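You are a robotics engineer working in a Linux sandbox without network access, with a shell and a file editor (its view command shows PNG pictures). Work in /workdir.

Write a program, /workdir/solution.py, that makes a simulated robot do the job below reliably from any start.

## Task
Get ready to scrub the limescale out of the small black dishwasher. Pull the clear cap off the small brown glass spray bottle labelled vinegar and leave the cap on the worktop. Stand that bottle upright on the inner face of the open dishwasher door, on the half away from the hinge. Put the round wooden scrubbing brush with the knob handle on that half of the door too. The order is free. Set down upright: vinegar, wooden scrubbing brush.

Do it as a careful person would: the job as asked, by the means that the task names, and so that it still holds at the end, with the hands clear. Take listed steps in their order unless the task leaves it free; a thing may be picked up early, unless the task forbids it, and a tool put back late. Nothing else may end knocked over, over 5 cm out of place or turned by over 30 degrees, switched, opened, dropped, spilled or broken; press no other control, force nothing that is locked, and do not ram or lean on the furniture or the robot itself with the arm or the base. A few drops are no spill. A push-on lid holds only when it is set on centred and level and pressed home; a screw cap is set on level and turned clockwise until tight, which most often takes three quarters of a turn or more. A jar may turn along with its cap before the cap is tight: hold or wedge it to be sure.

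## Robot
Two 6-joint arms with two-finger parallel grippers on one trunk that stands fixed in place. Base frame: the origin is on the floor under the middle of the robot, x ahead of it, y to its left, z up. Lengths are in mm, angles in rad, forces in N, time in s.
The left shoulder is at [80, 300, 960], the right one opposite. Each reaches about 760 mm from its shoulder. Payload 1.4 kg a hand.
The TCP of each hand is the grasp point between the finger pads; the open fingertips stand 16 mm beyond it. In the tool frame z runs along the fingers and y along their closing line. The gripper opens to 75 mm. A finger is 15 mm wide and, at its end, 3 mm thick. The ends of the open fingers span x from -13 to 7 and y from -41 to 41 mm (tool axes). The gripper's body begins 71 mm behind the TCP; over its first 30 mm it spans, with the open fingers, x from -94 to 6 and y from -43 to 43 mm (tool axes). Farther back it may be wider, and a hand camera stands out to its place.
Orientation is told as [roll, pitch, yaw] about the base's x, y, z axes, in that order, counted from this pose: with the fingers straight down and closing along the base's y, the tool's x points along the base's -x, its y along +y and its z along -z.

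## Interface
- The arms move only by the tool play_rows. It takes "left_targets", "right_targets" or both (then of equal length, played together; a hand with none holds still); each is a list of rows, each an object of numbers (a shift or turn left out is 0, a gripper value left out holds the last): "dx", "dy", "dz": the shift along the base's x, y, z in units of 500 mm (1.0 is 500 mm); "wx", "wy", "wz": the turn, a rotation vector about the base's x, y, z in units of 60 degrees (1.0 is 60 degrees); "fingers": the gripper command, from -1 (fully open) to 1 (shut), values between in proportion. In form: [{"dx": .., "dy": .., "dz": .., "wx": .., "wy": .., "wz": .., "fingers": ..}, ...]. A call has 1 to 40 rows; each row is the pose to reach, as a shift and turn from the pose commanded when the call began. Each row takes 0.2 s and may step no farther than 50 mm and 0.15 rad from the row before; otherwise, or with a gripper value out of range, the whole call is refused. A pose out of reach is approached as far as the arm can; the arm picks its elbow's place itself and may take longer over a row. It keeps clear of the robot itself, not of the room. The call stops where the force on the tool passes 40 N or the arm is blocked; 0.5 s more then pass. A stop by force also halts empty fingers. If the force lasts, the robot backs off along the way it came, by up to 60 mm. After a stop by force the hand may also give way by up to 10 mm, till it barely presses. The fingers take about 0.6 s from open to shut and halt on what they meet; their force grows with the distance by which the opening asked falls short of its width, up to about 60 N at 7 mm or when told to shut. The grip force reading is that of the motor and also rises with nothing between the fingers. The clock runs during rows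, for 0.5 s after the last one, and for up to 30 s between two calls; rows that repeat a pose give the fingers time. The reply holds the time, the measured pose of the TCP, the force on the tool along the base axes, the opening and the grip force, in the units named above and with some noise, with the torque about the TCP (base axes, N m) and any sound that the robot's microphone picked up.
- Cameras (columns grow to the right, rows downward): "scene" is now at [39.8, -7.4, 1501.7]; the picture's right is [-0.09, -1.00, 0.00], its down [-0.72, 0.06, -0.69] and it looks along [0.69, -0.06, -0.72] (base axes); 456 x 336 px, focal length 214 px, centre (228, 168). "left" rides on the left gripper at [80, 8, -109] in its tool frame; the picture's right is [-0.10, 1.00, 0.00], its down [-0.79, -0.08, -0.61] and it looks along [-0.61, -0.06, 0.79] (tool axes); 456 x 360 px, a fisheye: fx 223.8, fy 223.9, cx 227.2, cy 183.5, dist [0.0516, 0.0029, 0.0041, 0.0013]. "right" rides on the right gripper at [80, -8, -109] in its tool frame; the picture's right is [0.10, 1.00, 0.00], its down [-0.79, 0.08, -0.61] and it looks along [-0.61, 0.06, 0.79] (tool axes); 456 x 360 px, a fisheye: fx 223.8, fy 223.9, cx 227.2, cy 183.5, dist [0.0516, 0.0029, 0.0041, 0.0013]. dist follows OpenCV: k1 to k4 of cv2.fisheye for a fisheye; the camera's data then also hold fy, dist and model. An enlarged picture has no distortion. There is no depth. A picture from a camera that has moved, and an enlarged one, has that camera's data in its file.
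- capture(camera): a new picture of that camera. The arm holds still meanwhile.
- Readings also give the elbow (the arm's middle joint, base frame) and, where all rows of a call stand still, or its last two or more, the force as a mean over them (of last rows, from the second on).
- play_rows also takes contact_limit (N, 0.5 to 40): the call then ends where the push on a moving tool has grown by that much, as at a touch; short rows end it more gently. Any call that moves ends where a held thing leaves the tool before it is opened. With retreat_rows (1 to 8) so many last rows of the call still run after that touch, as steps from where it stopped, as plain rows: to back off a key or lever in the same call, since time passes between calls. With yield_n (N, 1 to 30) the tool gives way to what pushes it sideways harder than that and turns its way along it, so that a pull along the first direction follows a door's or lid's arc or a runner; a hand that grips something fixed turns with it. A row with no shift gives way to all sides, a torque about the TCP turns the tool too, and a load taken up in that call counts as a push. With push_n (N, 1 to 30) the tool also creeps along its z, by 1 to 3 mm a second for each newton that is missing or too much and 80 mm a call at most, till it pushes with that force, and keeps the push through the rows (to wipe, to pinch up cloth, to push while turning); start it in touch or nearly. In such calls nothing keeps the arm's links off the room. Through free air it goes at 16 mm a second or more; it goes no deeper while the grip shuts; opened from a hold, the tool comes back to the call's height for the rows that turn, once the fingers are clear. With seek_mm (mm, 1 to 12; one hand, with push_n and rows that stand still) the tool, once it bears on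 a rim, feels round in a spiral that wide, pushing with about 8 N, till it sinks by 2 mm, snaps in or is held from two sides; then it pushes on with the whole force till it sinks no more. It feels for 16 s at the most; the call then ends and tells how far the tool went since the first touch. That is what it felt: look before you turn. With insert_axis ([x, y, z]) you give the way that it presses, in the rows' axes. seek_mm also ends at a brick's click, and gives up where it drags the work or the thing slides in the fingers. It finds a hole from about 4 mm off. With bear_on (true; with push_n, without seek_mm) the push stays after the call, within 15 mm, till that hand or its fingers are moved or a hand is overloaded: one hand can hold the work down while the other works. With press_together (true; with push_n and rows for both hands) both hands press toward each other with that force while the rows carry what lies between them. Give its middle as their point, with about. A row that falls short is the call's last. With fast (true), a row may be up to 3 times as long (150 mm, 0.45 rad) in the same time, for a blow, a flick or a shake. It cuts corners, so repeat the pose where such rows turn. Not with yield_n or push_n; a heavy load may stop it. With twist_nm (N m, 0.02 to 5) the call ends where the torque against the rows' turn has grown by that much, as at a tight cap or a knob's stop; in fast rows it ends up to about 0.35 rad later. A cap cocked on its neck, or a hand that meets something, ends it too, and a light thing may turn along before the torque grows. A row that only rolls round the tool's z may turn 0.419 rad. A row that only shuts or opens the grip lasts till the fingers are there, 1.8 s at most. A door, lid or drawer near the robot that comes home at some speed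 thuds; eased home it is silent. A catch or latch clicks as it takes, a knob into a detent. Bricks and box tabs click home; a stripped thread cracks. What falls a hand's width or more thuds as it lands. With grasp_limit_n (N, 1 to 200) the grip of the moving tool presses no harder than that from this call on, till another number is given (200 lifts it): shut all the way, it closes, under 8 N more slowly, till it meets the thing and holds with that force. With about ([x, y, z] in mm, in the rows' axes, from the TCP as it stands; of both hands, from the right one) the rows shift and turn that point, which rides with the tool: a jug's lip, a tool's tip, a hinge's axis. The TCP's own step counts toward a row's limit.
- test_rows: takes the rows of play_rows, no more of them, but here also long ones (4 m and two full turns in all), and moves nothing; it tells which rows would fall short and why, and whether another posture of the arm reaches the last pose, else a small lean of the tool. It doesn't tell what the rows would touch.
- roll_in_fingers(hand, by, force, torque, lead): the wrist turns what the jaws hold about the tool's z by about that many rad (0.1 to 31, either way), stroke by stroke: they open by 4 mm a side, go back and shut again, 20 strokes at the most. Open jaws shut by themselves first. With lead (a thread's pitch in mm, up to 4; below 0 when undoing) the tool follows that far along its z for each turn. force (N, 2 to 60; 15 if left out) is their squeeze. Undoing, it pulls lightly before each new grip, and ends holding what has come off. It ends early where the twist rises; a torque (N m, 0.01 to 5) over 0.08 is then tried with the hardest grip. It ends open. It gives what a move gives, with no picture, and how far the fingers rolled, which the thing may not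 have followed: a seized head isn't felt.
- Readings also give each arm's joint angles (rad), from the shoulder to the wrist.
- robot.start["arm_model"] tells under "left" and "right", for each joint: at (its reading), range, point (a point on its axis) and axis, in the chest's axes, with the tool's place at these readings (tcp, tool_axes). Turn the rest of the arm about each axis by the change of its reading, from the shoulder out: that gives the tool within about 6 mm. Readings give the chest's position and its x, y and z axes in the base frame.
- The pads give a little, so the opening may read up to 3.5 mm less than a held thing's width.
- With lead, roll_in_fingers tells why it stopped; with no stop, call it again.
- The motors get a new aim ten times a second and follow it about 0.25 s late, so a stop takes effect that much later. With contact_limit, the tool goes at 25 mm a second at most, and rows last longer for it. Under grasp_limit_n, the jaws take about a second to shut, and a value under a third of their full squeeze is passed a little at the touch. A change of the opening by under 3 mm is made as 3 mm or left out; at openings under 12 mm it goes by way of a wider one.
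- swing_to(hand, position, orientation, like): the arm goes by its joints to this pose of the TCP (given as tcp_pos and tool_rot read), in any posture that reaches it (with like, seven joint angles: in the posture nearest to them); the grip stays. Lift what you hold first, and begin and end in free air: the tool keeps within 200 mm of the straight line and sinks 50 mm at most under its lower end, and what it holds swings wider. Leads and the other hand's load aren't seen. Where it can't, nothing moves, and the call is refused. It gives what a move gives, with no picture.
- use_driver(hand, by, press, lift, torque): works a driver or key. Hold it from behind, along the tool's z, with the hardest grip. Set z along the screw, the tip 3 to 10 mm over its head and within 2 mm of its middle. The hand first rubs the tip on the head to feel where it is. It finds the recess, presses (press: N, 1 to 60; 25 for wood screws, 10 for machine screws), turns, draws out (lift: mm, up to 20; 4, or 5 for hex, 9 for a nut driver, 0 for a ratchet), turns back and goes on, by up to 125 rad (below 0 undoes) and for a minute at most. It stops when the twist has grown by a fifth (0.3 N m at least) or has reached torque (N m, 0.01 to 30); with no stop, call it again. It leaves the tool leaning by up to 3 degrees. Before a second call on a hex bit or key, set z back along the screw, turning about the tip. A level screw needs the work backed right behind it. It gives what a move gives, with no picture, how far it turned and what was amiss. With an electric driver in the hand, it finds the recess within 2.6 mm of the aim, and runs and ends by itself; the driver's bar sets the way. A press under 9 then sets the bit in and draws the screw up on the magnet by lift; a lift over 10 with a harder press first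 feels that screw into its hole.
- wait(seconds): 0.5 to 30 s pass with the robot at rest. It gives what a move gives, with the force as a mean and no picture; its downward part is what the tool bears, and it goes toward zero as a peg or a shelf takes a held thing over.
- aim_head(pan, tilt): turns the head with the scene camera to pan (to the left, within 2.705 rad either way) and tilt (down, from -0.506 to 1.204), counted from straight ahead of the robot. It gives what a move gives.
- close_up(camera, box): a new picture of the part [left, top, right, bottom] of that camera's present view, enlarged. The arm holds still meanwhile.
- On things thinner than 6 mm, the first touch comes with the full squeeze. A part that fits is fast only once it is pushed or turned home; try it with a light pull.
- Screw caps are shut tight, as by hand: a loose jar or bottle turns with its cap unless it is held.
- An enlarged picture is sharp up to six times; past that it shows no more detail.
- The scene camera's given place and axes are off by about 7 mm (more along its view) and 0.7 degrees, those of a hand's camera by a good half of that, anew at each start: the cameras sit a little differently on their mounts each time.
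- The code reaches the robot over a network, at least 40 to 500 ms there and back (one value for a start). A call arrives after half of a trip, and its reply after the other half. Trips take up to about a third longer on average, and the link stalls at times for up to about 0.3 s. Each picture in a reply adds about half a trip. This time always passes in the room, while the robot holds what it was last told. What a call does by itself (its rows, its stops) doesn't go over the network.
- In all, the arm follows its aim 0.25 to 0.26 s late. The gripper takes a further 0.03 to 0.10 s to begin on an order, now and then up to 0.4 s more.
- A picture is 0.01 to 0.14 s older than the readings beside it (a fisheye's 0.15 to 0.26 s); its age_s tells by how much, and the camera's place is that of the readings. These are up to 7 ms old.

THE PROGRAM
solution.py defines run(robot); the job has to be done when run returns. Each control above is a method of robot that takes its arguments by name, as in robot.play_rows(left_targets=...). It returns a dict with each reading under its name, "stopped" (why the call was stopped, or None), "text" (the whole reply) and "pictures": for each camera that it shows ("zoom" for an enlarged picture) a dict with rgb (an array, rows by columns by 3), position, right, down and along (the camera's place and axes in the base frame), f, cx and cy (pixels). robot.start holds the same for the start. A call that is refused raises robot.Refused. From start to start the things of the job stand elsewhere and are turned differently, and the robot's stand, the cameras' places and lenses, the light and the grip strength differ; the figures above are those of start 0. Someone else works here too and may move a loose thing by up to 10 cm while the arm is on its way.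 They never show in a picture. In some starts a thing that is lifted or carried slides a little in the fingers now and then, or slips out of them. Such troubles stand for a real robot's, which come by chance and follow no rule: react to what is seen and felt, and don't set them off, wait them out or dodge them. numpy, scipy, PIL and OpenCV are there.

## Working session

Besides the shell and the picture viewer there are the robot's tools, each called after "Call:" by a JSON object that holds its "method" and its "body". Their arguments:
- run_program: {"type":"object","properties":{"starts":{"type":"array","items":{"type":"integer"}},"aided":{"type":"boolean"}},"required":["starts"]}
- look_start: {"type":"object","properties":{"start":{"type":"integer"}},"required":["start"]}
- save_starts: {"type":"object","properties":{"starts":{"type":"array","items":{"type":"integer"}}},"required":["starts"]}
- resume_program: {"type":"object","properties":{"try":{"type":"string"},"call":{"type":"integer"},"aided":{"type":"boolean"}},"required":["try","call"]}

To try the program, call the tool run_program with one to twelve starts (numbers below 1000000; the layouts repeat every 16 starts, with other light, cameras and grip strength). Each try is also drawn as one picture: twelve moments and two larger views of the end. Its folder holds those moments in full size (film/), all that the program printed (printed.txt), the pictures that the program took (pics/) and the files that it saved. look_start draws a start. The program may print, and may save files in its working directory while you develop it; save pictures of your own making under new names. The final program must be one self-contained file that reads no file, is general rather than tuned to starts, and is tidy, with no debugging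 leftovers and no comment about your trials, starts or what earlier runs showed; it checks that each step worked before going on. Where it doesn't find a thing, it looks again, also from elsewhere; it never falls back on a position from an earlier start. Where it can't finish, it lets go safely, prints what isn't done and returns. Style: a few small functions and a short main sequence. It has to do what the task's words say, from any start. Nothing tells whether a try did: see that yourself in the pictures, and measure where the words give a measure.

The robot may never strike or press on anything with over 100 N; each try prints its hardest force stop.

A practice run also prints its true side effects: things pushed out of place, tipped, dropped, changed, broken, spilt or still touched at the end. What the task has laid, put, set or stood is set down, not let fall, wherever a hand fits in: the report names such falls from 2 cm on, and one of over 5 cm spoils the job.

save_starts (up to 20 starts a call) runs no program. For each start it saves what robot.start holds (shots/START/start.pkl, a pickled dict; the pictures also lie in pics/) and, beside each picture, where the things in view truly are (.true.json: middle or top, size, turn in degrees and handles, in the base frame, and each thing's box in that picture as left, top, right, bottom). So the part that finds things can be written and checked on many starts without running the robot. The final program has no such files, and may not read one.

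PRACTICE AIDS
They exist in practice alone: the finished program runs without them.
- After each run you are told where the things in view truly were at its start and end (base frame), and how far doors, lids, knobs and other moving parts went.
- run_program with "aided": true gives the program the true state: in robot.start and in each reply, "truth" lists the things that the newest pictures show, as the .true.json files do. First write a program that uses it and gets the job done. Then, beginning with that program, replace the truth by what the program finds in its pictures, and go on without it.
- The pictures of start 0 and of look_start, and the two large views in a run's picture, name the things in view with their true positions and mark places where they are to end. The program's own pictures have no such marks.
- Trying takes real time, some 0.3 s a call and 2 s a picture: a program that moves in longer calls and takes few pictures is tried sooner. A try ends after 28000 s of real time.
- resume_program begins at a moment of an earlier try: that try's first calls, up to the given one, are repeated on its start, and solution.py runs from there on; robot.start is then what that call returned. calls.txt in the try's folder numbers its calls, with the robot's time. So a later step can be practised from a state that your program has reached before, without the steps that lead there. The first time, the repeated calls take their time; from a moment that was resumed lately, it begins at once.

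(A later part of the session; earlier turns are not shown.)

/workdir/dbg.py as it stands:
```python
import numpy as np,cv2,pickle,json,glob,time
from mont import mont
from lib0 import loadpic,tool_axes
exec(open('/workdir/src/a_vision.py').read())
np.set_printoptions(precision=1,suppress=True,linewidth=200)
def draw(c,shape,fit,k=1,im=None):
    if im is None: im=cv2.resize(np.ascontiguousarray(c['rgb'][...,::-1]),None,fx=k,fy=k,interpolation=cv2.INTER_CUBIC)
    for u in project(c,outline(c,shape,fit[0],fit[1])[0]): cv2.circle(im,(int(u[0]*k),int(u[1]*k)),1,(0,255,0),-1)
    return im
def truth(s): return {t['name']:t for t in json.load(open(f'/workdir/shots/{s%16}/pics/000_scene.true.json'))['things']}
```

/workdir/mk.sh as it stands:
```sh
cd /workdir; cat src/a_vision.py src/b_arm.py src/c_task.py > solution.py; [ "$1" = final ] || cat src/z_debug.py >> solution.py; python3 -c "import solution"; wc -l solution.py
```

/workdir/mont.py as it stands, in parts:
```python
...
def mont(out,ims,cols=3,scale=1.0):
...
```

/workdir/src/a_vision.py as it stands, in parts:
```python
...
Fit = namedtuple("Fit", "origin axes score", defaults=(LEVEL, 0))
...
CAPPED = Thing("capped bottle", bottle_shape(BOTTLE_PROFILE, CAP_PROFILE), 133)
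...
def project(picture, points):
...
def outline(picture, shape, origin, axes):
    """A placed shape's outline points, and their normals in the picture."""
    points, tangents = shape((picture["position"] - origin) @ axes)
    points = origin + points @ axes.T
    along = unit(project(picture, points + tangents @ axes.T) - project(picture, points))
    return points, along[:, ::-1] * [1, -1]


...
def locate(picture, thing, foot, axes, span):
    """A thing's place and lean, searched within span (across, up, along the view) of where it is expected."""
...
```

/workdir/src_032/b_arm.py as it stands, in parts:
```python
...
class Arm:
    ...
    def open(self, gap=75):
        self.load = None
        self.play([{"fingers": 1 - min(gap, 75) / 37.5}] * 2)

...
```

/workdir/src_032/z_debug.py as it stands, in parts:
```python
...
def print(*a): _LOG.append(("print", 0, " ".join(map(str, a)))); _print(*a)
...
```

View /workdir/runs/033_start3210/film.png

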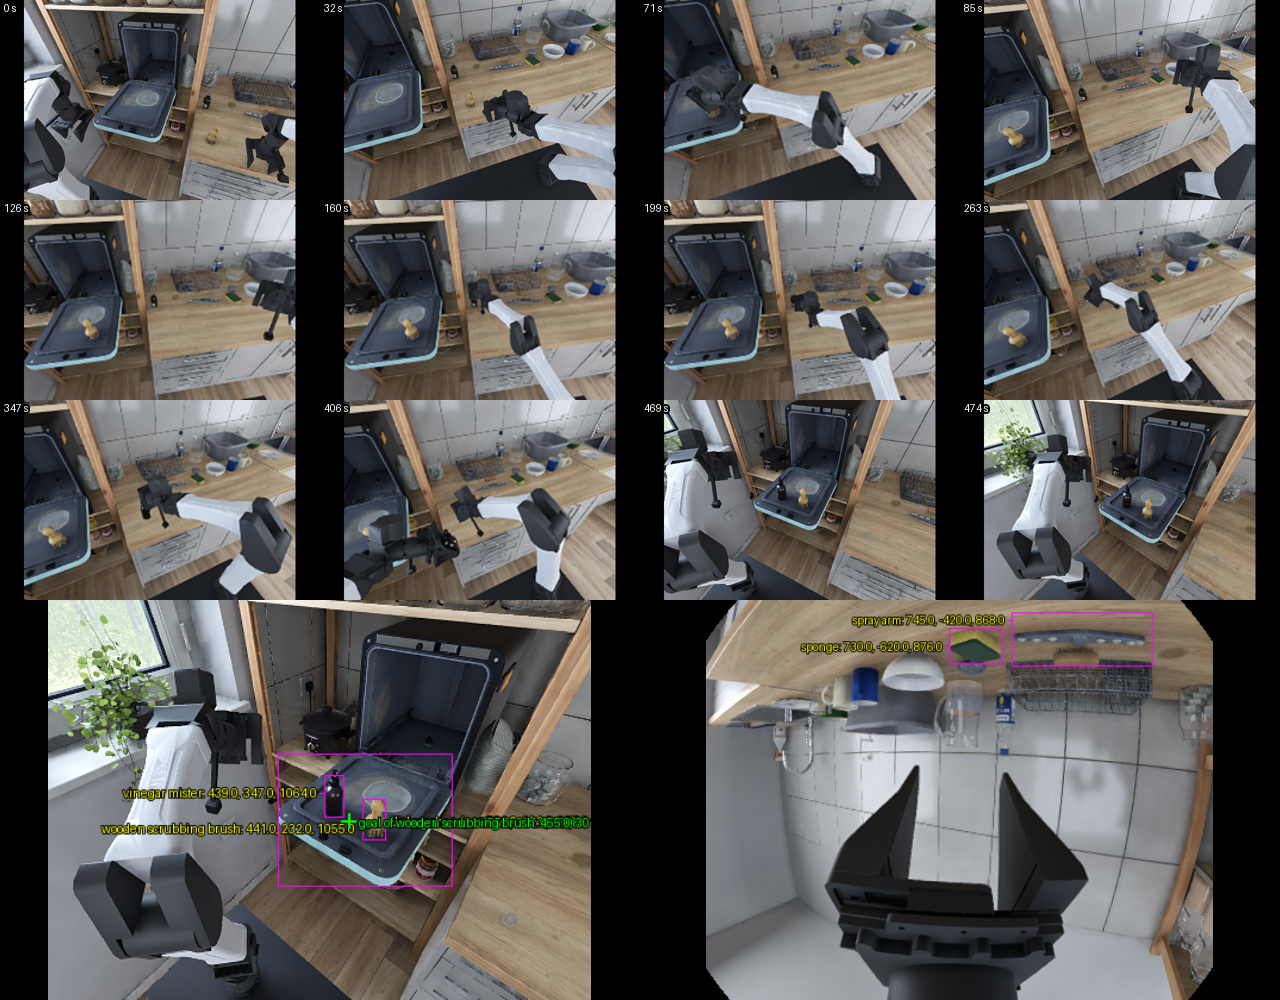

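```bash
cd /workdir && cp solution.py tmp/final_032.py && cat > solution.py <<'EOF'
def run(robot):
    s = robot.start
    for k in ("right_tcp_pos", "right_tool_rot", "right_ft_force", "right_joint angles", "right_elbow", "left_tcp_pos"):
        print(k, s[k])
    r = robot.wait(seconds=1)
    print(r["right_ft_force"], r["right_joint angles"])
    robot.close_up(camera="scene", box=[130, 50, 330, 200])
    robot.capture(camera="right")
    for _ in range(4):
        r = robot.play_rows(right_targets=[{"dx": -0.02}] * 3)
        print(r["right_tcp_pos"], r["right_ft_force"], r["right_joint angles"][3], r["stopped"])
EOF
ls runs/033_start3210/pics | grep png | tr '\n' ' '; cat mont.py; cat runs/033_start3210/calls.txt | awk '$4!="play_rows"{printf "%s:%s:%s ", $1,$2,substr($4,1,4)} END{print ""}'
```

```text
000_left.png 000_right.png 000_scene.png 006_right.png 011_left.png 013_scene.png 014_zoom.png 016_scene.png 017_zoom.png 022_scene.png 023_zoom.png 025_right.png 029_right.png 031_right.png 037_right.png 042_right.png 045_right.png 066_scene.png 067_zoom.png 069_scene.png 070_zoom.png 075_scene.png 076_zoom.png 079_right.png 083_right.png 085_right.png 089_right.png 091_right.png 099_scene.png 100_zoom.png 102_scene.png 103_zoom.png 108_scene.png 109_zoom.png 112_right.png 115_right.png 118_right.png 120_right.png 125_right.png 132_scene.png 133_zoom.png 135_scene.png 136_zoom.png 141_scene.png 142_zoom.png 146_right.png 149_right.png 153_right.png 157_right.png 164_scene.png 165_zoom.png 167_scene.png 168_zoom.png 175_right.png 178_right.png 188_right.png 199_right.png 232_scene.png 233_zoom.png 235_scene.png 236_zoom.png 244_right.png 247_right.png 253_right.png 261_right.png 266_left.png 269_left.png 273_left.png 281_right.png 284_right.png 288_right.png 297_right.png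 299_right.png 325_left.png 328_left.png 350_scene.png 351_zoom.png 353_scene.png 354_zoom.png 356_scene.png 357_zoom.png import sys,cv2,numpy as np
def mont(out,ims,cols=3,scale=1.0):
    ims=[cv2.imread(i) if isinstance(i,str) else i for i in ims]
    h=max(i.shape[0] for i in ims);w=max(i.shape[1] for i in ims)
    rows=(len(ims)+cols-1)//cols
    m=np.zeros((rows*h,cols*w,3),np.uint8)
    for k,i in enumerate(ims):
        if i.ndim==2: i=np.dstack([i]*3)
        m[k//cols*h:k//cols*h+i.shape[0],k%cols*w:k%cols*w+i.shape[1]]=i
    if scale!=1: m=cv2.resize(m,None,fx=scale,fy=scale,interpolation=cv2.INTER_CUBIC if scale>1 else cv2.INTER_AREA)
    cv2.imwrite(out,m)
if __name__=='__main__':
    mont('tmp/m.png',sys.argv[3:],int(sys.argv[1]),float(sys.argv[2]))
5:9.2:capt 9:14.6:capt 10:16.0:aim_ 11:16.1:capt 12:16.3:clos 13:18.1:aim_ 14:18.2:capt 15:18.4:clos 18:31.6:aim_ 19:31.7:capt 20:31.9:clos 22:33.5:capt 25:37.7:capt 27:40.9:capt 32:45.9:capt 36:54.2:capt 38:60.0:capt 54:83.2:aim_ 55:83.3:capt 56:83.5:clos 57:85.3:aim_ 58:85.4:capt 59:85.6:clos 62:97.3:aim_ 63:97.5:capt 64:97.6:clos 67:100.4:capt 70:106.2:capt 72:110.5:capt 75:113.8:capt 77:115.5:capt 82:127.5:aim_ 83:127.6:capt 84:127.8:clos 85:129.7:aim_ 86:129.8:capt 87:129.9:clos 90:142.3:aim_ 91:142.4:capt 92:142.6:clos 95:145.6:capt 97:150.8:capt 100:156.1:capt 102:158.3:capt 106:162.1:capt 111:174.1:aim_ 112:174.2:capt 113:174.4:clos 114:176.2:aim_ 115:176.3:capt 116:176.5:clos 119:188.7:aim_ 120:188.9:capt 121:189.0:clos 125:193.1:capt 128:198.9:capt 131:203.7:capt 135:207.8:capt 140:221.6:aim_ 141:221.8:capt 142:221.9:clos 143:223.8:aim_ 144:223.9:capt 145:224.1:clos 151:238.6:capt 154:243.2:capt 163:253.1:capt 173:262.8:capt 203:305.0:aim_ 204:305.1:capt 205:305.3:clos 206:307.2:aim_ 207:307.3:capt 208:307.5:clos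 216:323.3:capt 218:328.3:capt 224:335.8:capt 231:353.7:capt 236:362.7:capt 238:366.3:capt 242:370.3:capt 250:380.6:capt 253:384.1:capt 256:386.8:capt 265:398.1:capt 267:403.1:capt 291:436.2:capt 294:443.9:capt 314:469.3:aim_ 315:469.4:capt 316:469.6:clos 317:471.4:aim_ 318:471.5:capt 319:471.7:clos 320:473.6:aim_ 321:473.7:capt 322:473.9:clos 
```

Call:
{"method": "resume_program", "body": {"try": "033_start3212", "call": 80}}

```text
start 3212: the program ran to its end; ended at 142 s after 7 calls; force stops 1, the hardest at 40 N; side effects: mister is still touched; mister/cap is still touched; picture: runs/034_start3212/film.png
truly, at the start (base frame, mm): vinegar mister middle [758.0, -261.0, 915.0], turned -136.0 degrees; open dishwasher door top [555.0, 201.0, 1008.0], turned 0.0 degrees; wooden scrubbing brush middle [600.0, -200.0, 907.0], turned 0.0 degrees; dishwasher door middle [631.0, 200.0, 987.0], turned to 89.0 degrees (shut 0.0, open 89.0)
truly, at the end (base frame, mm): vinegar mister middle [709.0, -264.0, 1018.0], turned -136.0 degrees; open dishwasher door top [555.0, 201.0, 1008.0], turned 0.0 degrees; wooden scrubbing brush middle [543.0, 133.0, 1055.0], turned 32.0 degrees; vinegar mister cap middle [711.0, -263.0, 1081.0], turned -136.0 degrees; vinegar mister button middle [711.0, -263.0, 1084.0], slid to -0.0 (shut 0.0, open 4.0); towel roll middle [916.0, -20.0, 1051.0]; spray arm middle [845.0, -520.0, 868.0], turned 84.0 degrees; top kitchen unit drawer middle [823.0, -375.0, 733.0], slid to 0.0 (shut 0.0, open 655.0); nail brush middle [915.0, -530.0, 877.0], turned 88.0 degrees; sign slider middle [892.0, 23.0, 1278.0], slid to 0.0 (shut 0.0, open 58.0); dishwasher sign middle [921.0, 28.0, 1278.0], turned 0.0 degrees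; lid middle [830.0, 78.0, 812.0], turned 0.0 degrees
truly, parts that move: dishwasher door turns from 0 (shut) to 89 (open) degrees: 89 at the start, 89 to 89 on the way, 89 at the end; top kitchen unit drawer slides from 0 (shut) to 655 (open) mm: 0 at the start, 0 to 0 on the way, 0 at the end; second kitchen unit drawer slides from 0 (shut) to 655 (open) mm: 0 at the start, 0 to 0 on the way, 0 at the end; water tank slides from 0 (shut) to 200 (open) mm: 0 at the start, 0 to 0 on the way, 0 at the end; pepper jar clip turns from 0 (shut) to 80 (open) degrees: -0 at the start, -0 to -0 on the way, -0 at the end; pepper jar lid turns from 0 (shut) to 150 (open) degrees: -0 at the start, -0 to -0 on the way, -0 at the end; chilli jar clip turns from 0 (shut) to 80 (open) degrees: -0 at the start, -0 to -0 on the way, -0 at the end; sign slider slides from 0 (shut) to 58 (open) mm: 0 at the start, 0 to 0 on the way, 0 at the end
right_tcp_pos [744.0, -262.4, 1154.3]
right_tool_rot [-0.365, -1.4, 0.393]
right_ft_force [-7.6, -0.5, -3.1]
right_joint angles [0.07, 0.946, 0.0, 0.363, 0.422, 1.616, -0.054]
right_elbow [292.9, -284.0, 1115.1]
left_tcp_pos [329.9, 517.5, 1149.9]
[9.5, 0.2, 1.4] [0.07, 0.974, 0.0, 0.445, 0.494, 1.616, -0.052]
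[733.4, -262.0, 1063.0] [18.4, 0.9, 2.1] 0.651 None
[723.5, -262.7, 1084.1] [10.2, 0.5, 2.5] 0.796 None
[712.7, -263.6, 1076.7] [9.2, 0.2, 0.9] 0.902 None
[702.3, -263.4, 1080.3] [6.9, 1.1, -0.3] 0.998 None
```

```bash
cd /workdir && cp tmp/final_032.py solution.py && wc -l solution.py && ls runs | tail -2
```

```text
770 solution.py
033_start3215
034_start3212
```

```bash
cd /workdir && P=runs/033_start3210/pics; python3 mont.py 5 0.62 $P/079_right.png $P/083_right.png $P/085_right.png $P/089_right.png $P/091_right.png $P/112_right.png $P/115_right.png $P/118_right.png $P/120_right.png $P/125_right.png $P/146_right.png $P/149_right.png $P/153_right.png $P/157_right.png $P/175_right.png; python3 - <<'EOF'
import json
for n in (79,83,85,89,91,112,115,118,120,125,146,149,153,157):
    j=json.load(open(f'/workdir/runs/033_start3210/pics/{n:03d}_right.json'))
    print(n,j['position'],[round(v,3) for v in j['along']],j.get('age_s'))
EOF
cat replay.py
```

```text
79 [509.8, -165.4, 887.2] [0.828, 0.332, 0.453] 0.198
83 [556.8, -130.8, 903.1] [0.819, 0.348, 0.456] 0.18
85 [609.1, -114.6, 905.9] [0.819, 0.345, 0.458] 0.197
89 [644.8, -111.6, 904.7] [0.816, 0.349, 0.46] 0.175
91 [646.2, -111.5, 917.9] [0.819, 0.347, 0.457] 0.177
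112 [507.8, -164.3, 886.9] [0.827, 0.328, 0.457] 0.194
115 [553.8, -132.0, 907.3] [0.811, 0.353, 0.467] 0.169
118 [610.4, -116.5, 904.9] [0.82, 0.346, 0.457] 0.191
120 [642.9, -111.0, 906.0] [0.821, 0.344, 0.455] 0.19
125 [655.6, -106.1, 912.6] [0.821, 0.337, 0.461] 0.176
146 [507.6, -165.5, 888.0] [0.83, 0.326, 0.452] 0.199
149 [555.6, -133.7, 900.9] [0.821, 0.348, 0.452] 0.171
153 [607.9, -116.2, 906.5] [0.821, 0.348, 0.453] 0.172
157 [642.9, -111.3, 905.5] [0.823, 0.348, 0.449] 0.182
import pickle,sys
run,lo,hi,force=sys.argv[1],*map(int,sys.argv[2:])
C=[(e[2],dict(e[3],**({'grasp_limit_n':force} if 'grasp_limit_n' in e[3] else {}))) for e in pickle.load(open(f'runs/{run}/log.pkl','rb')) if e[0]=='call' and lo<=e[1]<=hi]
open('solution.py','w').write(f'''C={C+[('wait',dict(seconds=2))]!r}
def run(robot):
    for n,k in C:
        r=getattr(robot,n)(**k)
        if n!='capture': print(r['right_finger_gap'],r['right_grasp_force'],(r['stopped'] or '')[:20],r.get('heard'),[(t['centre'],t['tilt']) for t in r['truth'] if t['name'] in('wooden scrubbing brush',)])
''')
```

View /workdir/tmp/m.png

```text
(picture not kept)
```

```bash
cd /workdir && cmp solution.py tmp/final_032.py && cat > tmp/sc.py <<'EOF'
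import sys,json,cv2,numpy as np
sys.path.insert(0,'/workdir')
import solution as S
P='/workdir/runs/033_start3210/pics/'
def pic(n):
    j=json.load(open(P+f'{n:03d}_right.json')); j={k:(np.array(v) if isinstance(v,list) else v) for k,v in j.items()}
    j['rgb']=cv2.imread(P+f'{n:03d}_right.png')[...,::-1]; return j
for seq in ((79,83,85,89,91),(112,115,118,120,125),(146,149,153,157)):
    fit=S.Fit(np.array([756,-61,860.]))
    for n,span in zip(seq,(112,67,26,20,20)):
        p=pic(n); fit=S.locate(p,S.CAPPED,fit.origin,fit.axes,(span,min(span,55),span))
        pts,_=S.outline(p,S.CAPPED.shape,fit.origin,fit.axes); px=S.project(p,pts)
        print(n,fit.origin.round(1),round(fit.score,2),'in picture',((px>0)&(px<[456,360])).all(1).mean().round(2))
EOF
python3 tmp/sc.py; sh mk.sh; cat show.py | head -40
```

```text
79 [767.2 -57.5 867.9] 0.63 in picture 1.0
83 [768.5 -59.7 868.2] 0.67 in picture 1.0
85 [770.2 -64.8 867.9] 0.72 in picture 1.0
89 [789.  -50.5 877.1] 0.54 in picture 1.0
91 [797.4 -61.3 876.1] 0.39 in picture 0.91
112 [765.9 -57.3 867.8] 0.64 in picture 1.0
115 [767.5 -60.1 868.6] 0.67 in picture 1.0
118 [770.3 -64.6 867.8] 0.73 in picture 1.0
120 [788.8 -51.1 876.6] 0.54 in picture 1.0
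125 [786.  -62.  870.7] 0.47 in picture 0.77
146 [767.7 -58.6 868.9] 0.64 in picture 1.0
149 [765.1 -59.9 868.5] 0.71 in picture 1.0
153 [770.1 -63.7 867.8] 0.72 in picture 1.0
157 [769.4 -65.8 867.4] 0.56 in picture 0.9
796 solution.py
# show.py RUN [from to] [f]: log listing ; writes tmp/m.png with fits when 'p' given
import sys, os
from dbg import *
def rundir(a): return f'/workdir/runs/{a}' if os.path.isdir(f'/workdir/runs/{a}') else sorted(glob.glob(f'/workdir/runs/{a}*'))[-1]
def tr(r):
    return {t['name']:t for t in r.get('truth',[])}
NAMES={'brush_shape':'wooden scrubbing brush','CAPPED':'vinegar mister','BOTTLE':'vinegar mister','BRUSH':'wooden scrubbing brush','CAP':'vinegar mister cap'}
def pic(d,e):
    c=dict(e[3]); c['rgb']=cv2.imread(sorted(f for f in glob.glob(f'{d}/pics/*.png') if '/000_' not in f)[c['k']])[...,::-1].copy(); return c
if __name__=='__main__':
    d=rundir(sys.argv[1]); mode=sys.argv[2]; lo,hi=(int(sys.argv[3]),int(sys.argv[4])) if len(sys.argv)>3 else (0,9999)
    L=pickle.load(open(d+'/log.pkl','rb')); T={}; ims=[]
    for e in L:
        if e[0]=='call': T.update(tr(e[4])); n=e[1]
        if not lo<=n<=hi: continue
        if e[0]=='print': print('   PRINT',n,e[2])
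        if e[0]=='call' and 'c' in mode and e[2] in('play_rows','wait'):
            r=e[4]; s=f"{e[1]} {[x for x in e[5] if x not in ('play','shift','move','settle')][-1][:7]}"
            for h in ('left','right'):
                if h+'_targets' in e[3] or e[2]=='wait':
                    row=e[3].get(h+'_targets',[{}])[-1]
                    f=lambda v,p=1:','.join(f'{x:.{p}f}' for x in v)
                    s+=f" {h[0].upper()} d{f([row.get(k,0)*500 for k in ('dx','dy','dz')],0)} p{f(r[h+'_tcp_pos'])} r{f(np.degrees(r[h+'_tool_rot']))} F{f(r.get(h+'_mean force',r[h+'_ft_force']))} g{r[h+'_finger_gap']}"
            print(s,r['stopped'] or '',*[k[:30]+str(v)[:70] for k,v in r.items() if 'reach' in k or 'sound' in k or 'hear' in k])
        if e[0]=='fit':
            o,ax,sc=e[4]; t=T.get(NAMES.get(e[2]))
            if 'f' in mode: print('  FIT',e[1],e[2],'hand' if 'dist' in e[3] else 'head',o,'d',o-e[5],'lean',np.degrees(ax[:2,2]),round(sc,2),*(('true',t['centre'][:2]+t['foot_top_z'][:1],t['tilt']) if t else ()))
            if 'p' in mode:
                c=pic(d,e); sh=globals()[e[2]]; im=draw(c,getattr(sh,'shape',sh),e[4])
                if 'dist' in c: im=np.ascontiguousarray(im[::-1,::-1])
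                cv2.putText(im,f'{e[1]} {sc:.2f}',(5,20),0,.6,(0,255,255),2); ims.append(im)
    if ims: mont('tmp/m.png',ims,4 if len(ims)<=12 else 6,1 if len(ims)<=12 else .7)
```

Call:
{"method": "run_program", "body": {"starts": [3210,3211], "aided": true}}

```text
start 3210: the program ran to its end; ended at 255 s after 177 calls; force stops 0; side effects: none; picture: runs/035_start3210/film.png
truly, at the start (base frame, mm): vinegar mister middle [756.0, -61.0, 915.0], turned -134.0 degrees; open dishwasher door top [455.0, 301.0, 1008.0], turned 0.0 degrees; wooden scrubbing brush middle [500.0, -100.0, 907.0], turned 0.0 degrees; dishwasher door middle [531.0, 300.0, 987.0], turned to 89.0 degrees (shut 0.0, open 89.0); top kitchen unit drawer middle [723.0, -275.0, 733.0], slid to 0.0 (shut 0.0, open 655.0); spray arm middle [745.0, -420.0, 868.0], turned 84.0 degrees; second kitchen unit drawer middle [723.0, -275.0, 600.0], slid to 0.0 (shut 0.0, open 655.0); nail brush middle [815.0, -430.0, 877.0], turned 88.0 degrees; vinegar mister cap middle [756.0, -61.0, 978.0], turned -134.0 degrees; vinegar mister button middle [756.0, -61.0, 981.0], slid to -0.0 (shut 0.0, open 4.0)
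truly, at the end (base frame, mm): vinegar mister middle [452.0, 342.0, 1063.0], turned 24.0 degrees; open dishwasher door top [455.0, 301.0, 1008.0], turned 0.0 degrees; wooden scrubbing brush middle [451.0, 238.0, 1055.0], turned 30.0 degrees; vinegar mister button middle [453.0, 342.0, 1129.0], slid to -0.0 (shut 0.0, open 4.0); dishwasher door middle [531.0, 301.0, 987.0], turned to 89.0 degrees (shut 0.0, open 89.0); spray arm middle [745.0, -420.0, 868.0], turned 84.0 degrees; sponge middle [730.0, -620.0, 876.0]
truly, parts that move: dishwasher door turns from 0 (shut) to 89 (open) degrees: 89 at the start, 89 to 89 on the way, 89 at the end; top kitchen unit drawer slides from 0 (shut) to 655 (open) mm: 0 at the start, 0 to 0 on the way, 0 at the end; second kitchen unit drawer slides from 0 (shut) to 655 (open) mm: 0 at the start, 0 to 0 on the way, 0 at the end; vinegar mister button slides from 0 (shut) to 4 (open) mm: -0 at the start, -0 to -0 on the way, -0 at the end; start key slides from 0 (shut) to 2 (open) mm: -0 at the start, -0 to -0 on the way, -0 at the end; power key slides from 0 (shut) to 2 (open) mm: -0 at the start, -0 to -0 on the way, -0 at the end; sign slider slides from 0 (shut) to 58 (open) mm: 0 at the start, 0 to 0 on the way, 0 at the end; tub light button slides from 0 (shut) to 2 (open) mm: -0 at the start, -0 to -0 on the way, -0 at the end

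start 3211: the program ran to its end; ended at 364 s after 198 calls; force stops 0; side effects: none; picture: runs/035_start3211/film.png
truly, at the start (base frame, mm): vinegar mister middle [549.0, -177.0, 915.0], turned -2.0 degrees; open dishwasher door top [455.0, 301.0, 1008.0], turned 0.0 degrees; wooden scrubbing brush middle [500.0, -100.0, 907.0], turned 0.0 degrees; vinegar mister cap middle [549.0, -177.0, 978.0], turned -2.0 degrees; vinegar mister button middle [549.0, -177.0, 981.0], slid to -0.0 (shut 0.0, open 4.0); dishwasher door middle [531.0, 300.0, 987.0], turned to 89.0 degrees (shut 0.0, open 89.0); top kitchen unit drawer middle [723.0, -275.0, 733.0], slid to 0.0 (shut 0.0, open 655.0); spray arm middle [745.0, -420.0, 868.0], turned 84.0 degrees; second kitchen unit drawer middle [723.0, -275.0, 600.0], slid to 0.0 (shut 0.0, open 655.0); nail brush middle [815.0, -430.0, 877.0], turned 88.0 degrees
truly, at the end (base frame, mm): vinegar mister middle [446.0, 365.0, 1063.0], turned 171.0 degrees; open dishwasher door top [455.0, 301.0, 1008.0], turned 0.0 degrees; wooden scrubbing brush middle [438.0, 240.0, 1055.0], turned 20.0 degrees; vinegar mister button middle [447.0, 365.0, 1129.0], slid to -0.0 (shut 0.0, open 4.0); dishwasher door middle [531.0, 301.0, 987.0], turned to 89.0 degrees (shut 0.0, open 89.0); spray arm middle [745.0, -420.0, 868.0], turned 84.0 degrees; sponge middle [730.0, -620.0, 876.0]
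truly, parts that move: vinegar mister button slides from 0 (shut) to 4 (open) mm: -0 at the start, -0 to -0 on the way, -0 at the end; dishwasher door turns from 0 (shut) to 89 (open) degrees: 89 at the start, 89 to 89 on the way, 89 at the end; top kitchen unit drawer slides from 0 (shut) to 655 (open) mm: 0 at the start, 0 to 0 on the way, 0 at the end; second kitchen unit drawer slides from 0 (shut) to 655 (open) mm: 0 at the start, 0 to 0 on the way, 0 at the end; start key slides from 0 (shut) to 2 (open) mm: -0 at the start, -0 to -0 on the way, -0 at the end; power key slides from 0 (shut) to 2 (open) mm: -0 at the start, -0 to -0 on the way, -0 at the end; sign slider slides from 0 (shut) to 58 (open) mm: 0 at the start, 0 to 0 on the way, 0 at the end; tub light button slides from 0 (shut) to 2 (open) mm: -0 at the start, -0 to -0 on the way, -0 at the end
Trouble: the brush is not where the right hand expected it
```

```bash
cd /workdir && sh mk.sh final && ls runs | tail -2
```

```text
770 solution.py
035_start3210
035_start3211
```

```bash
cd /workdir && cat dbg.py | head -30; cat > tmp/jumps.py <<'EOF'
import sys,glob,pickle,numpy as np,collections
sys.path.insert(0,'/workdir')
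np.set_printoptions(precision=1,suppress=True)
R=collections.defaultdict(list)
for f in sorted(glob.glob('/workdir/runs/0*/log.pkl')):
    if f.split('/')[3][:3]<'019': continue
    L=pickle.load(open(f,'rb')); st=None;k=0
    for e in L:
        if e[0]=='call':
            st=e[5]; last=e
            if 'close_in' not in st: k=0
        if e[0]=='fit' and 'close_in' in st:
            kind=[x for x in st if x in('pick_standing','hand_over','uncap','pick_lying')]
            kind=(kind[0] if kind else 'pick_standing')
            k+=1
            R[(kind,e[2][:5].upper(),min(k,5))].append((f.split('/')[3],e,last[4]))
pickle.dump(dict(R),open('/workdir/tmp/R.pkl','wb'))
H={'pick_standing':80,'hand_over':29,'uncap':120,'pick_lying':80}
for key in sorted(R):
    if key[0]=='pick_lying' or key[2]==1: continue
    d=np.array([np.linalg.norm(e[4][0]-e[5]) for _,e,_ in R[key]]); s=np.array([e[4][2] for _,e,_ in R[key]])
    print(key,len(d),'jump',np.percentile(d,[50,90,97,100]),'score',np.round(100*np.percentile(s,[0,5,50])),R[key][d.argmax()][0])
EOF
python3 tmp/jumps.py; python3 show.py 035_start3210 cf 66 86
```

```text
import numpy as np,cv2,pickle,json,glob,time
from mont import mont
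from lib0 import loadpic,tool_axes
exec(open('/workdir/src/a_vision.py').read())
np.set_printoptions(precision=1,suppress=True,linewidth=200)
def draw(c,shape,fit,k=1,im=None):
    if im is None: im=cv2.resize(np.ascontiguousarray(c['rgb'][...,::-1]),None,fx=k,fy=k,interpolation=cv2.INTER_CUBIC)
    for u in project(c,outline(c,shape,fit[0],fit[1])[0]): cv2.circle(im,(int(u[0]*k),int(u[1]*k)),1,(0,255,0),-1)
    return im
def truth(s): return {t['name']:t for t in json.load(open(f'/workdir/shots/{s%16}/pics/000_scene.true.json'))['things']}
('hand_over', 'CAPPE', 2) 22 jump [12.8 20.6 22.8 24.5] score [51. 52. 59.] 024_start22
('hand_over', 'CAPPE', 3) 22 jump [13.9 21.5 22.1 23.1] score [39. 40. 47.] 024_start1613
('hand_over', 'CAPPE', 4) 11 jump [ 9.7 26.1 26.5 26.7] score [37. 38. 43.] 024_start22
('hand_over', 'CAPPE', 5) 3 jump [ 5.4 10.9 11.9 12.3] score [38. 38. 43.] 027_start0
('pick_standing', 'BRUSH', 2) 33 jump [ 4.3  6.9 56.8 61.9] score [69. 77. 81.] 024_start42
('pick_standing', 'BRUSH', 3) 31 jump [ 3.8  6.9 12.2 30.5] score [39. 62. 80.] 024_start1613
('pick_standing', 'BRUSH', 4) 29 jump [2.7 3.6 4.8 7.6] score [76. 77. 81.] 025_start7
('pick_standing', 'BRUSH', 5) 5 jump [0.7 0.9 1.  1. ] score [78. 78. 82.] 024_start22
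('pick_standing', 'CAPPE', 2) 22 jump [3.6 5.9 7.6 7.7] score [65. 68. 73.] 031_start7
('pick_standing', 'CAPPE', 3) 22 jump [3.8 4.8 5.3 5.3] score [56. 57. 72.] 025_start7
('pick_standing', 'CAPPE', 4) 22 jump [2.5 3.6 4.  4.2] score [50. 52. 71.] 024_start33
('pick_standing', 'CAPPE', 5) 6 jump [0.5 1.  1.1 1.1] score [55. 57. 71.] 027_start9
('uncap', 'CAPPE', 2) 22 jump [ 2.3  8.2  9.8 11.2] score [63. 65. 69.] 024_start22
('uncap', 'CAPPE', 3) 22 jump [1.4 2.1 2.5 3.2] score [54. 60. 67.] 031_start15
  FIT 66 CAPPED hand [764.3 -62.1 869.7] d [-0.6 -2.2  0.7] lean [-3.7  2. ] 0.7 true [756.0, -61.0, 860.0] 0
67 close_i R d55,15,-1 p721.4,-68.9,964.4 r-17.1,-79.8,34.4 F-7.6,-2.5,-0.3 g51.4 
  FIT 68 CAPPED hand [768.4 -65.5 869. ] d [ 4.  -3.4 -0.6] lean [-5.5  1.6] 0.73 true [756.0, -61.0, 860.0] 0
69 close_i R d35,5,-0 p756.2,-61.8,964.6 r-18.5,-79.4,35.7 F-9.8,-2.7,-1.3 g51.4 
70 close_i R d0,-2,-1 p756.0,-62.3,964.5 r-18.2,-79.2,35.3 F-7.7,-3.0,0.3 g51.4 
71 close_i R d0,-1,-0 p756.5,-63.5,964.7 r-18.4,-79.2,35.4 F0.2,0.2,1.4 g51.4 
  FIT 72 CAPPED hand [767.4 -67.9 869.2] d [-1.  -2.4  0.2] lean [-4.5  1.9] 0.55 true [756.0, -61.0, 860.0] 0
73 shut R d0,0,0 p757.1,-64.8,964.2 r-18.6,-79.2,35.3 F-3.9,-1.1,0.9 g21.9 
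74 pick_st R d-5,-2,70 p750.0,-68.7,982.7 r-17.7,-77.8,34.3 F0.0,-0.2,-4.3 g21.9 
75 rise R d0,0,137 p751.7,-69.0,1139.5 r-114.9,-86.5,131.0 F-3.1,-1.3,-0.8 g21.9 
76 hand_ov L d-50,-374,-44 p278.4,145.7,1106.2 r-2.4,-75.1,-82.1 F-0.7,0.1,-1.2 g75.0 
  FIT 77 CAPPED hand [ 776.7  -65.9 1047.6] d [-4.1  1.8 -0.2] lean [-14.1  -0.9] 0.46 true [758.0, -62.0, 1028.0] 12
78 carry R d-476,38,-9 p279.7,-30.8,1147.2 r-0.3,-80.8,89.1 F2.4,1.2,-0.6 g21.9 
79 carry R d-4,-0,-16 p273.3,-32.9,1133.3 r-10.2,-78.1,100.9 F-0.1,-0.6,-0.5 g21.9 
80 open L d0,0,0 p278.4,145.6,1106.5 r-2.2,-75.1,-82.3 F-1.1,-0.3,-1.2 g75.0 
81 close_i L d0,-101,-35 p279.3,46.0,1076.3 r3.1,-75.5,-93.4 F0.1,1.6,1.5 g75.0 
  FIT 82 CAPPED hand [ 272.8  -49.2 1033.1] d [ -5.6 -23.   -4.3] lean [1.4 4.2] 0.59 true [271.0, -36.0, 1031.0] 3
83 close_i L d-5,-50,-14 p274.8,-3.4,1059.1 r-6.7,-74.8,-83.5 F-0.4,1.3,1.1 g75.0 
  FIT 84 CAPPED hand [ 272.5  -56.1 1038.1] d [ -1.  -19.4   6.9] lean [1.9 7.2] 0.61 true [270.0, -36.0, 1031.0] 3
85 close_i L d-1,-33,3 p272.5,-35.4,1058.6 r-7.7,-74.4,-82.8 F-1.8,2.3,-1.2 g75.0 
86 close_i L d2,-1,3 p275.8,-38.1,1062.9 r-6.4,-75.5,-83.8 F-0.1,1.0,0.2 g75.0 
```

```bash
cd /workdir && sed -n 133,141p runs/033_start3210/calls.txt | tr '\n' ';'; echo; awk '{printf "%s:%s%s ", $1,$2,($4=="play_rows"?"":":" substr($4,1,4))} END{print ""}' runs/033_start3211/calls.txt | cut -c1-2400; ls runs/033_start3211/pics | grep png | grep -v scene | tr '\n' ' '; cat > solution.py <<'EOF'
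def run(robot):
    def show(r):
        print(r["right_tcp_pos"], r["right_finger_gap"], r["right_grasp_force"], r["right_joint angles"][3], r["stopped"],
              [(t["centre"], t["tilt"]) for t in r["truth"] if t["name"] == "vinegar mister"])
    show(robot.start)
    show(robot.wait(seconds=0.5))
    print([(t["centre"], t["tilt"]) for t in robot.capture(camera="right")["truth"] if t["name"] == "vinegar mister"])
EOF
```

```text
133 206.7 s play_rows;134 207.7 s play_rows;135 207.8 s capture;136 211.3 s play_rows;137 213.2 s play_rows;138 215.5 s play_rows;139 220.1 s play_rows;140 221.6 s aim_head;141 221.8 s capture;
1:2.1 2:5.1 3:8.9 4:10.2 5:10.7:capt 6:12.4 7:15.7 8:17.1 9:17.5:capt 10:19.6:aim_ 11:20.0:capt 12:20.7:clos 13:23.0:aim_ 14:23.5:capt 15:24.1:clos 16:35.1 17:37.2 18:38.8:aim_ 19:39.2:capt 20:39.9:clos 21:41.8 22:42.2:capt 23:46.2 24:47.6 25:48.1:capt 26:51.5 27:52.0:capt 28:54.2 29:54.6:capt 30:58.5 31:61.1 32:64.5 33:65.0:capt 34:71.2 35:71.6:capt 36:73.7 37:75.0 38:76.4 39:77.7 40:79.1 41:80.4 42:81.8 43:83.2 44:84.5 45:85.9 46:87.3 47:88.7 48:90.3 49:92.6 50:98.4 51:100.3:aim_ 52:100.8:capt 53:101.4:clos 54:103.8:aim_ 55:104.3:capt 56:105.0:clos 57:113.7 58:115.7 59:117.2:aim_ 60:117.7:capt 61:118.4:clos 62:120.4 63:120.8:capt 64:127.3 65:128.6 66:129.1:capt 67:133.8 68:134.3:capt 69:136.8 70:138.1 71:139.4 72:139.9:capt 73:144.1 74:146.2 75:149.2 76:154.5 77:155.0:capt 78:160.9 79:162.3 80:163.7 81:166.4 82:166.9:capt 83:170.9 84:171.3:capt 85:173.7 86:175.1 87:176.4 88:177.8 89:178.2:capt 90:180.2 91:181.5 92:182.0:capt 93:183.9 94:185.3 95:185.7:capt 96:188.3 97:189.9 98:192.2 99:193.6 100:195.0 101:196.3 102:198.3 103:198.7:capt 104:201.7 105:202.1:capt 106:204.2 107:204.6:capt 108:207.9 109:209.3 110:210.6 111:211.9 112:213.3 113:214.7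 114:216.0 115:217.4 116:218.8 117:220.1 118:222.0 119:223.6 120:225.3 121:226.9 122:228.2 123:229.8 124:231.3 125:231.8:capt 126:234.7 127:235.2:capt 128:237.2 129:238.6 130:239.9 131:241.3 132:241.8:capt 133:244.8 134:246.3 135:247.6 136:249.0 137:250.3 138:252.1 139:253.8 140:255.2 141:255.6:capt 142:261.0 143:262.4 144:262.9:capt 145:266.0 146:267.4 147:268.7 148:270.1 149:271.4 150:272.9 151:274.3 152:275.6 153:277.0 154:278.4 155:279.7 156:281.1 157:282.4 158:283.8 159:285.1 160:286.5 161:287.9 162:289.3 163:290.9 164:293.2 165:296.6 166:300.3 167:303.3 168:303.8:capt 169:311.0 170:312.4 171:312.8:capt 172:316.1 173:317.4 174:318.8 175:320.1 176:321.5 177:322.8 178:324.2 179:325.6 180:326.9 181:328.3 182:329.7 183:331.0 184:332.4 185:333.7 186:335.1 187:336.4 188:337.8 189:339.2 190:340.5 191:341.9 192:343.4 193:345.8 194:347.5 195:350.1 196:352.1:aim_ 197:352.5:capt 198:353.2:clos 199:355.5:aim_ 200:356.0:capt 201:356.6:clos 202:359.1:aim_ 203:359.5:capt 204:360.2:clos 
000_left.png 000_right.png 007_right.png 012_left.png 015_zoom.png 018_zoom.png 024_zoom.png 026_right.png 030_right.png 033_right.png 035_right.png 041_right.png 044_right.png 067_zoom.png 070_zoom.png 076_zoom.png 078_right.png 082_right.png 084_right.png 089_right.png 096_right.png 102_left.png 104_left.png 110_left.png 113_left.png 117_left.png 126_right.png 128_right.png 130_right.png 150_right.png 153_right.png 158_right.png 168_right.png 172_right.png 198_left.png 202_left.png 231_zoom.png 234_zoom.png 237_zoom.png 
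```

Call:
{"method": "resume_program", "body": {"try": "033_start3210", "call": 136, "aided": true}}

```text
start 3210: the program ran to its end; ended at 213 s after 2 calls; force stops 0; side effects: mister is still touched; picture: runs/036_start3210/film.png
truly, at the start (base frame, mm): vinegar mister middle [756.0, -61.0, 915.0], turned -134.0 degrees; open dishwasher door top [455.0, 301.0, 1008.0], turned 0.0 degrees; wooden scrubbing brush middle [500.0, -100.0, 907.0], turned 0.0 degrees; dishwasher door middle [531.0, 300.0, 987.0], turned to 89.0 degrees (shut 0.0, open 89.0); top kitchen unit drawer middle [723.0, -275.0, 733.0], slid to 0.0 (shut 0.0, open 655.0); spray arm middle [745.0, -420.0, 868.0], turned 84.0 degrees; second kitchen unit drawer middle [723.0, -275.0, 600.0], slid to 0.0 (shut 0.0, open 655.0); nail brush middle [815.0, -430.0, 877.0], turned 88.0 degrees; vinegar mister cap middle [756.0, -61.0, 978.0], turned -134.0 degrees; vinegar mister button middle [756.0, -61.0, 981.0], slid to -0.0 (shut 0.0, open 4.0)
truly, at the end (base frame, mm): vinegar mister middle [756.0, -61.0, 916.0], turned -134.0 degrees; open dishwasher door top [455.0, 301.0, 1008.0], turned 0.0 degrees; wooden scrubbing brush middle [441.0, 232.0, 1055.0], turned 31.0 degrees; vinegar mister cap middle [756.0, -61.0, 978.0], turned -134.0 degrees; vinegar mister button middle [756.0, -61.0, 981.0], slid to -0.0 (shut 0.0, open 4.0); towel roll middle [816.0, 80.0, 1051.0]; lid middle [730.0, 178.0, 812.0], turned 0.0 degrees; tablet jar middle [1042.0, -66.0, 933.0], turned 0.0 degrees; mustard jar middle [730.0, 178.0, 773.0], turned 0.0 degrees; top kitchen unit drawer middle [723.0, -275.0, 733.0], slid to 0.0 (shut 0.0, open 655.0); sump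 cover middle [785.0, 273.0, 987.0], turned 0.0 degrees; dishwasher door middle [531.0, 301.0, 987.0], turned to 89.0 degrees (shut 0.0, open 89.0); water tank middle [777.0, 301.0, 905.0], slid to 0.0 (shut 0.0, open 200.0); spray arm middle [745.0, -420.0, 868.0], turned 84.0 degrees; sign slider middle [792.0, 123.0, 1278.0], slid to 0.0 (shut 0.0, open 58.0); nail brush middle [815.0, -430.0, 877.0], turned 88.0 degrees
truly, parts that move: dishwasher door turns from 0 (shut) to 89 (open) degrees: 89 at the start, 89 to 89 on the way, 89 at the end; top kitchen unit drawer slides from 0 (shut) to 655 (open) mm: 0 at the start, 0 to 0 on the way, 0 at the end; second kitchen unit drawer slides from 0 (shut) to 655 (open) mm: 0 at the start, 0 to 0 on the way, 0 at the end; vinegar mister button slides from 0 (shut) to 4 (open) mm: -0 at the start, -0 to -0 on the way, -0 at the end; sign slider slides from 0 (shut) to 58 (open) mm: 0 at the start, 0 to 0 on the way, 0 at the end; water tank slides from 0 (shut) to 200 (open) mm: 0 at the start, 0 to 0 on the way, 0 at the end; pepper jar clip turns from 0 (shut) to 80 (open) degrees: -0 at the start, -0 to -0 on the way, -0 at the end; pepper jar lid turns from 0 (shut) to 150 (open) degrees: -0 at the start, -0 to -0 on the way, -0 at the end
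[756.4, -64.9, 962.7] 22.1 21.6 0.806 None [([756.0, -61.0, 916.0], 0)]
[756.4, -64.9, 962.7] 22.1 22.4 0.806 None [([756.0, -61.0, 916.0], 0)]
[([756.0, -61.0, 916.0], 0)]
```

Call:
{"method": "resume_program", "body": {"try": "033_start3210", "call": 137, "aided": true}}

```text
start 3210: the program ran to its end; ended at 214 s after 2 calls; force stops 0; side effects: mister is still touched; picture: runs/037_start3210/film.png
truly, at the start (base frame, mm): vinegar mister middle [756.0, -61.0, 915.0], turned -134.0 degrees; open dishwasher door top [455.0, 301.0, 1008.0], turned 0.0 degrees; wooden scrubbing brush middle [500.0, -100.0, 907.0], turned 0.0 degrees; dishwasher door middle [531.0, 300.0, 987.0], turned to 89.0 degrees (shut 0.0, open 89.0); top kitchen unit drawer middle [723.0, -275.0, 733.0], slid to 0.0 (shut 0.0, open 655.0); spray arm middle [745.0, -420.0, 868.0], turned 84.0 degrees; second kitchen unit drawer middle [723.0, -275.0, 600.0], slid to 0.0 (shut 0.0, open 655.0); nail brush middle [815.0, -430.0, 877.0], turned 88.0 degrees; vinegar mister cap middle [756.0, -61.0, 978.0], turned -134.0 degrees; vinegar mister button middle [756.0, -61.0, 981.0], slid to -0.0 (shut 0.0, open 4.0)
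truly, at the end (base frame, mm): vinegar mister middle [749.0, -63.0, 935.0], turned -134.0 degrees; open dishwasher door top [455.0, 301.0, 1008.0], turned 0.0 degrees; wooden scrubbing brush middle [441.0, 232.0, 1055.0], turned 31.0 degrees; vinegar mister cap middle [750.0, -63.0, 997.0], turned -134.0 degrees; vinegar mister button middle [750.0, -63.0, 1001.0], slid to -0.0 (shut 0.0, open 4.0); towel roll middle [816.0, 80.0, 1051.0]; lid middle [730.0, 178.0, 812.0], turned 0.0 degrees; tablet jar middle [1042.0, -66.0, 933.0], turned 0.0 degrees; mustard jar middle [730.0, 178.0, 773.0], turned 0.0 degrees; top kitchen unit drawer middle [723.0, -275.0, 733.0], slid to 0.0 (shut 0.0, open 655.0); sump cover middle [785.0, 273.0, 987.0], turned 0.0 degrees; dishwasher door middle [531.0, 301.0, 987.0], turned to 89.0 degrees (shut 0.0, open 89.0); sign slider middle [792.0, 123.0, 1278.0], slid to 0.0 (shut 0.0, open 58.0); dishwasher sign middle [821.0, 128.0, 1278.0], turned 0.0 degrees; water tank middle [777.0, 301.0, 905.0], slid to 0.0 (shut 0.0, open 200.0); spray arm middle [745.0, -420.0, 868.0], turned 84.0 degrees
truly, parts that move: dishwasher door turns from 0 (shut) to 89 (open) degrees: 89 at the start, 89 to 89 on the way, 89 at the end; top kitchen unit drawer slides from 0 (shut) to 655 (open) mm: 0 at the start, 0 to 0 on the way, 0 at the end; second kitchen unit drawer slides from 0 (shut) to 655 (open) mm: 0 at the start, 0 to 0 on the way, 0 at the end; vinegar mister button slides from 0 (shut) to 4 (open) mm: -0 at the start, -0 to -0 on the way, -0 at the end; water tank slides from 0 (shut) to 200 (open) mm: 0 at the start, 0 to 0 on the way, 0 at the end; sign slider slides from 0 (shut) to 58 (open) mm: 0 at the start, 0 to 0 on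 the way, 0 at the end
[749.8, -67.4, 984.4] 22.1 21.8 0.817 None [([749.0, -63.0, 935.0], 1)]
[749.8, -67.4, 984.4] 22.1 22.6 0.817 None [([749.0, -63.0, 935.0], 1)]
[([749.0, -63.0, 935.0], 1)]
```

```bash
cd /workdir && sh mk.sh final && ls runs | tail -2 && ls runs/036*/pics runs/037*/pics | grep png | tr '\n' ' '
```

```text
770 solution.py
036_start3210
037_start3210
164_right.png 165_right.png 
```

```bash
cd /workdir && python3 - <<'EOF'
import cv2
from mont import mont
P='runs/033_start3211/pics/'
mont('tmp/m.png',[cv2.imread(P+n+'.png')[::-1,::-1] for n in ('117_left','126_right','130_right','150_right','158_right','168_right')],3,0.9)
EOF
```

```text
(no output)
```

View /workdir/tmp/m.png

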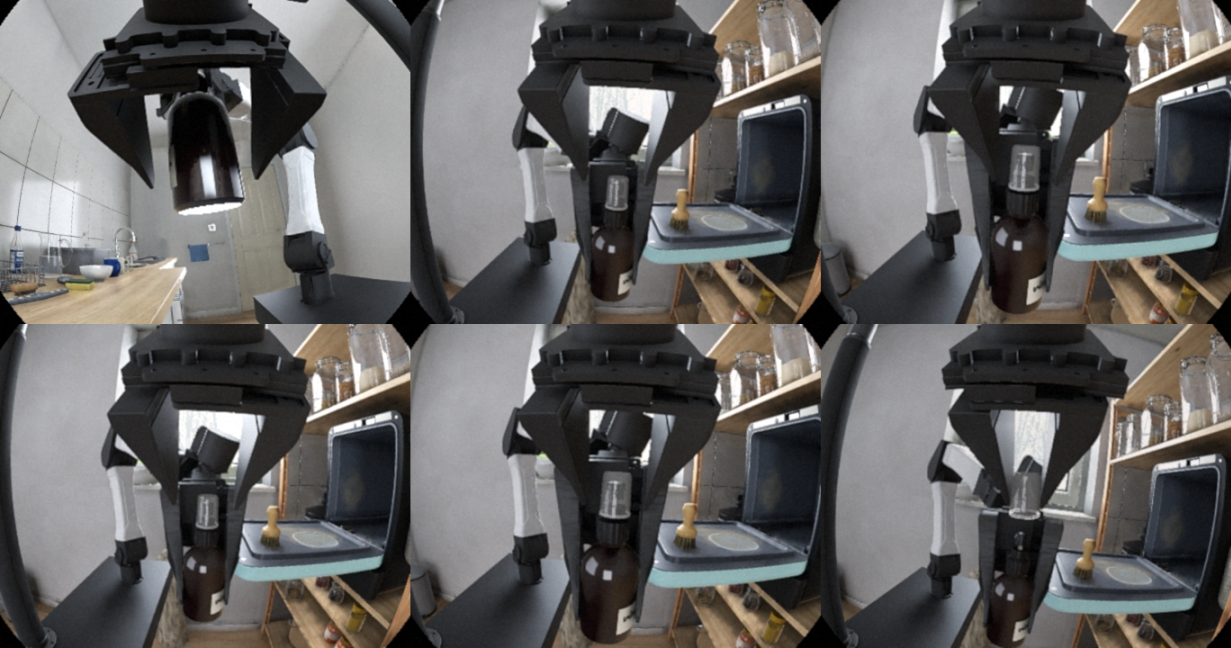

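```bash
cd /workdir && cat > tmp/sc2.py <<'EOF'
import sys,json,cv2,numpy as np,pickle,glob
sys.path.insert(0,'/workdir')
import solution as S
np.set_printoptions(precision=1,suppress=True)
P='/workdir/runs/033_start3210/pics/'
def pic(n):
    j=json.load(open(P+f'{n:03d}_right.json')); j={k:(np.array(v) if isinstance(v,list) else v) for k,v in j.items()}
    j['rgb']=cv2.imread(P+f'{n:03d}_right.png')[...,::-1]; return j
for last in (12,8,6):
  print('span',last)
  for seq in ((79,83,85,89),(112,115,118,120),(146,149,153,157)):
    fit=S.Fit(np.array([756,-61,860.]))
    for n,span in zip(seq,(112,67,26,last)):
        p=pic(n); fit=S.locate(p,S.CAPPED,fit.origin,fit.axes,(span,min(span,55),span))
    print(' ',n,fit.origin.round(1),round(fit.score,2))
R=pickle.load(open('/workdir/tmp/R.pkl','rb'))
def lp(run,e):
    c=dict(e[3]); c['rgb']=cv2.imread(sorted(f for f in glob.glob(f'/workdir/runs/{run}/pics/*.png') if '/000_' not in f)[c['k']])[...,::-1].copy(); return c
for key,thing in ((('pick_standing','BRUSH',4),S.BRUSH),(('pick_standing','CAPPE',4),S.CAPPED),(('uncap','CAPPE',3),S.CAPPED)):
    out=[]
    for run,e,_ in R[key]:
        prev=[q for r,q,_ in R[key[:2]+(key[2]-1,)] if r==run and q[1]<e[1]][-1]
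        p=lp(run,e); f=S.locate(p,thing,e[5],prev[4][1],(8,8,8))
        out.append((np.linalg.norm(f.origin+80*f.axes[:,2]-e[4][0]-80*e[4][1][:,2]),100*(f.score-e[4][2])))
    print(key,'diff to wide search mm',np.percentile(np.array(out)[:,0],[50,90,100]),'score change',np.percentile(np.array(out)[:,1],[0,50]))
EOF
python3 tmp/sc2.py
```

```text
span 12
  89 [762.6 -67.  880.2] 0.54
  120 [762.4 -67.2 880. ] 0.52
  157 [769.4 -65.8 867.4] 0.56
span 8
  89 [768.6 -66.3 867.5] 0.54
  120 [768.8 -66.2 867.3] 0.51
  157 [769.4 -65.8 867.4] 0.56
span 6
  89 [768.6 -66.3 867.5] 0.54
  120 [768.8 -66.2 867.3] 0.51
  157 [769.4 -65.8 867.4] 0.56
('pick_standing', 'BRUSH', 4) diff to wide search mm [0.  0.1 0.4] score change [-3.  0.]
('pick_standing', 'CAPPE', 4) diff to wide search mm [0.  0.1 0.2] score change [-0.5  0. ]
('uncap', 'CAPPE', 3) diff to wide search mm [ 0.   0.1 20.4] score change [-22.7   0. ]
```

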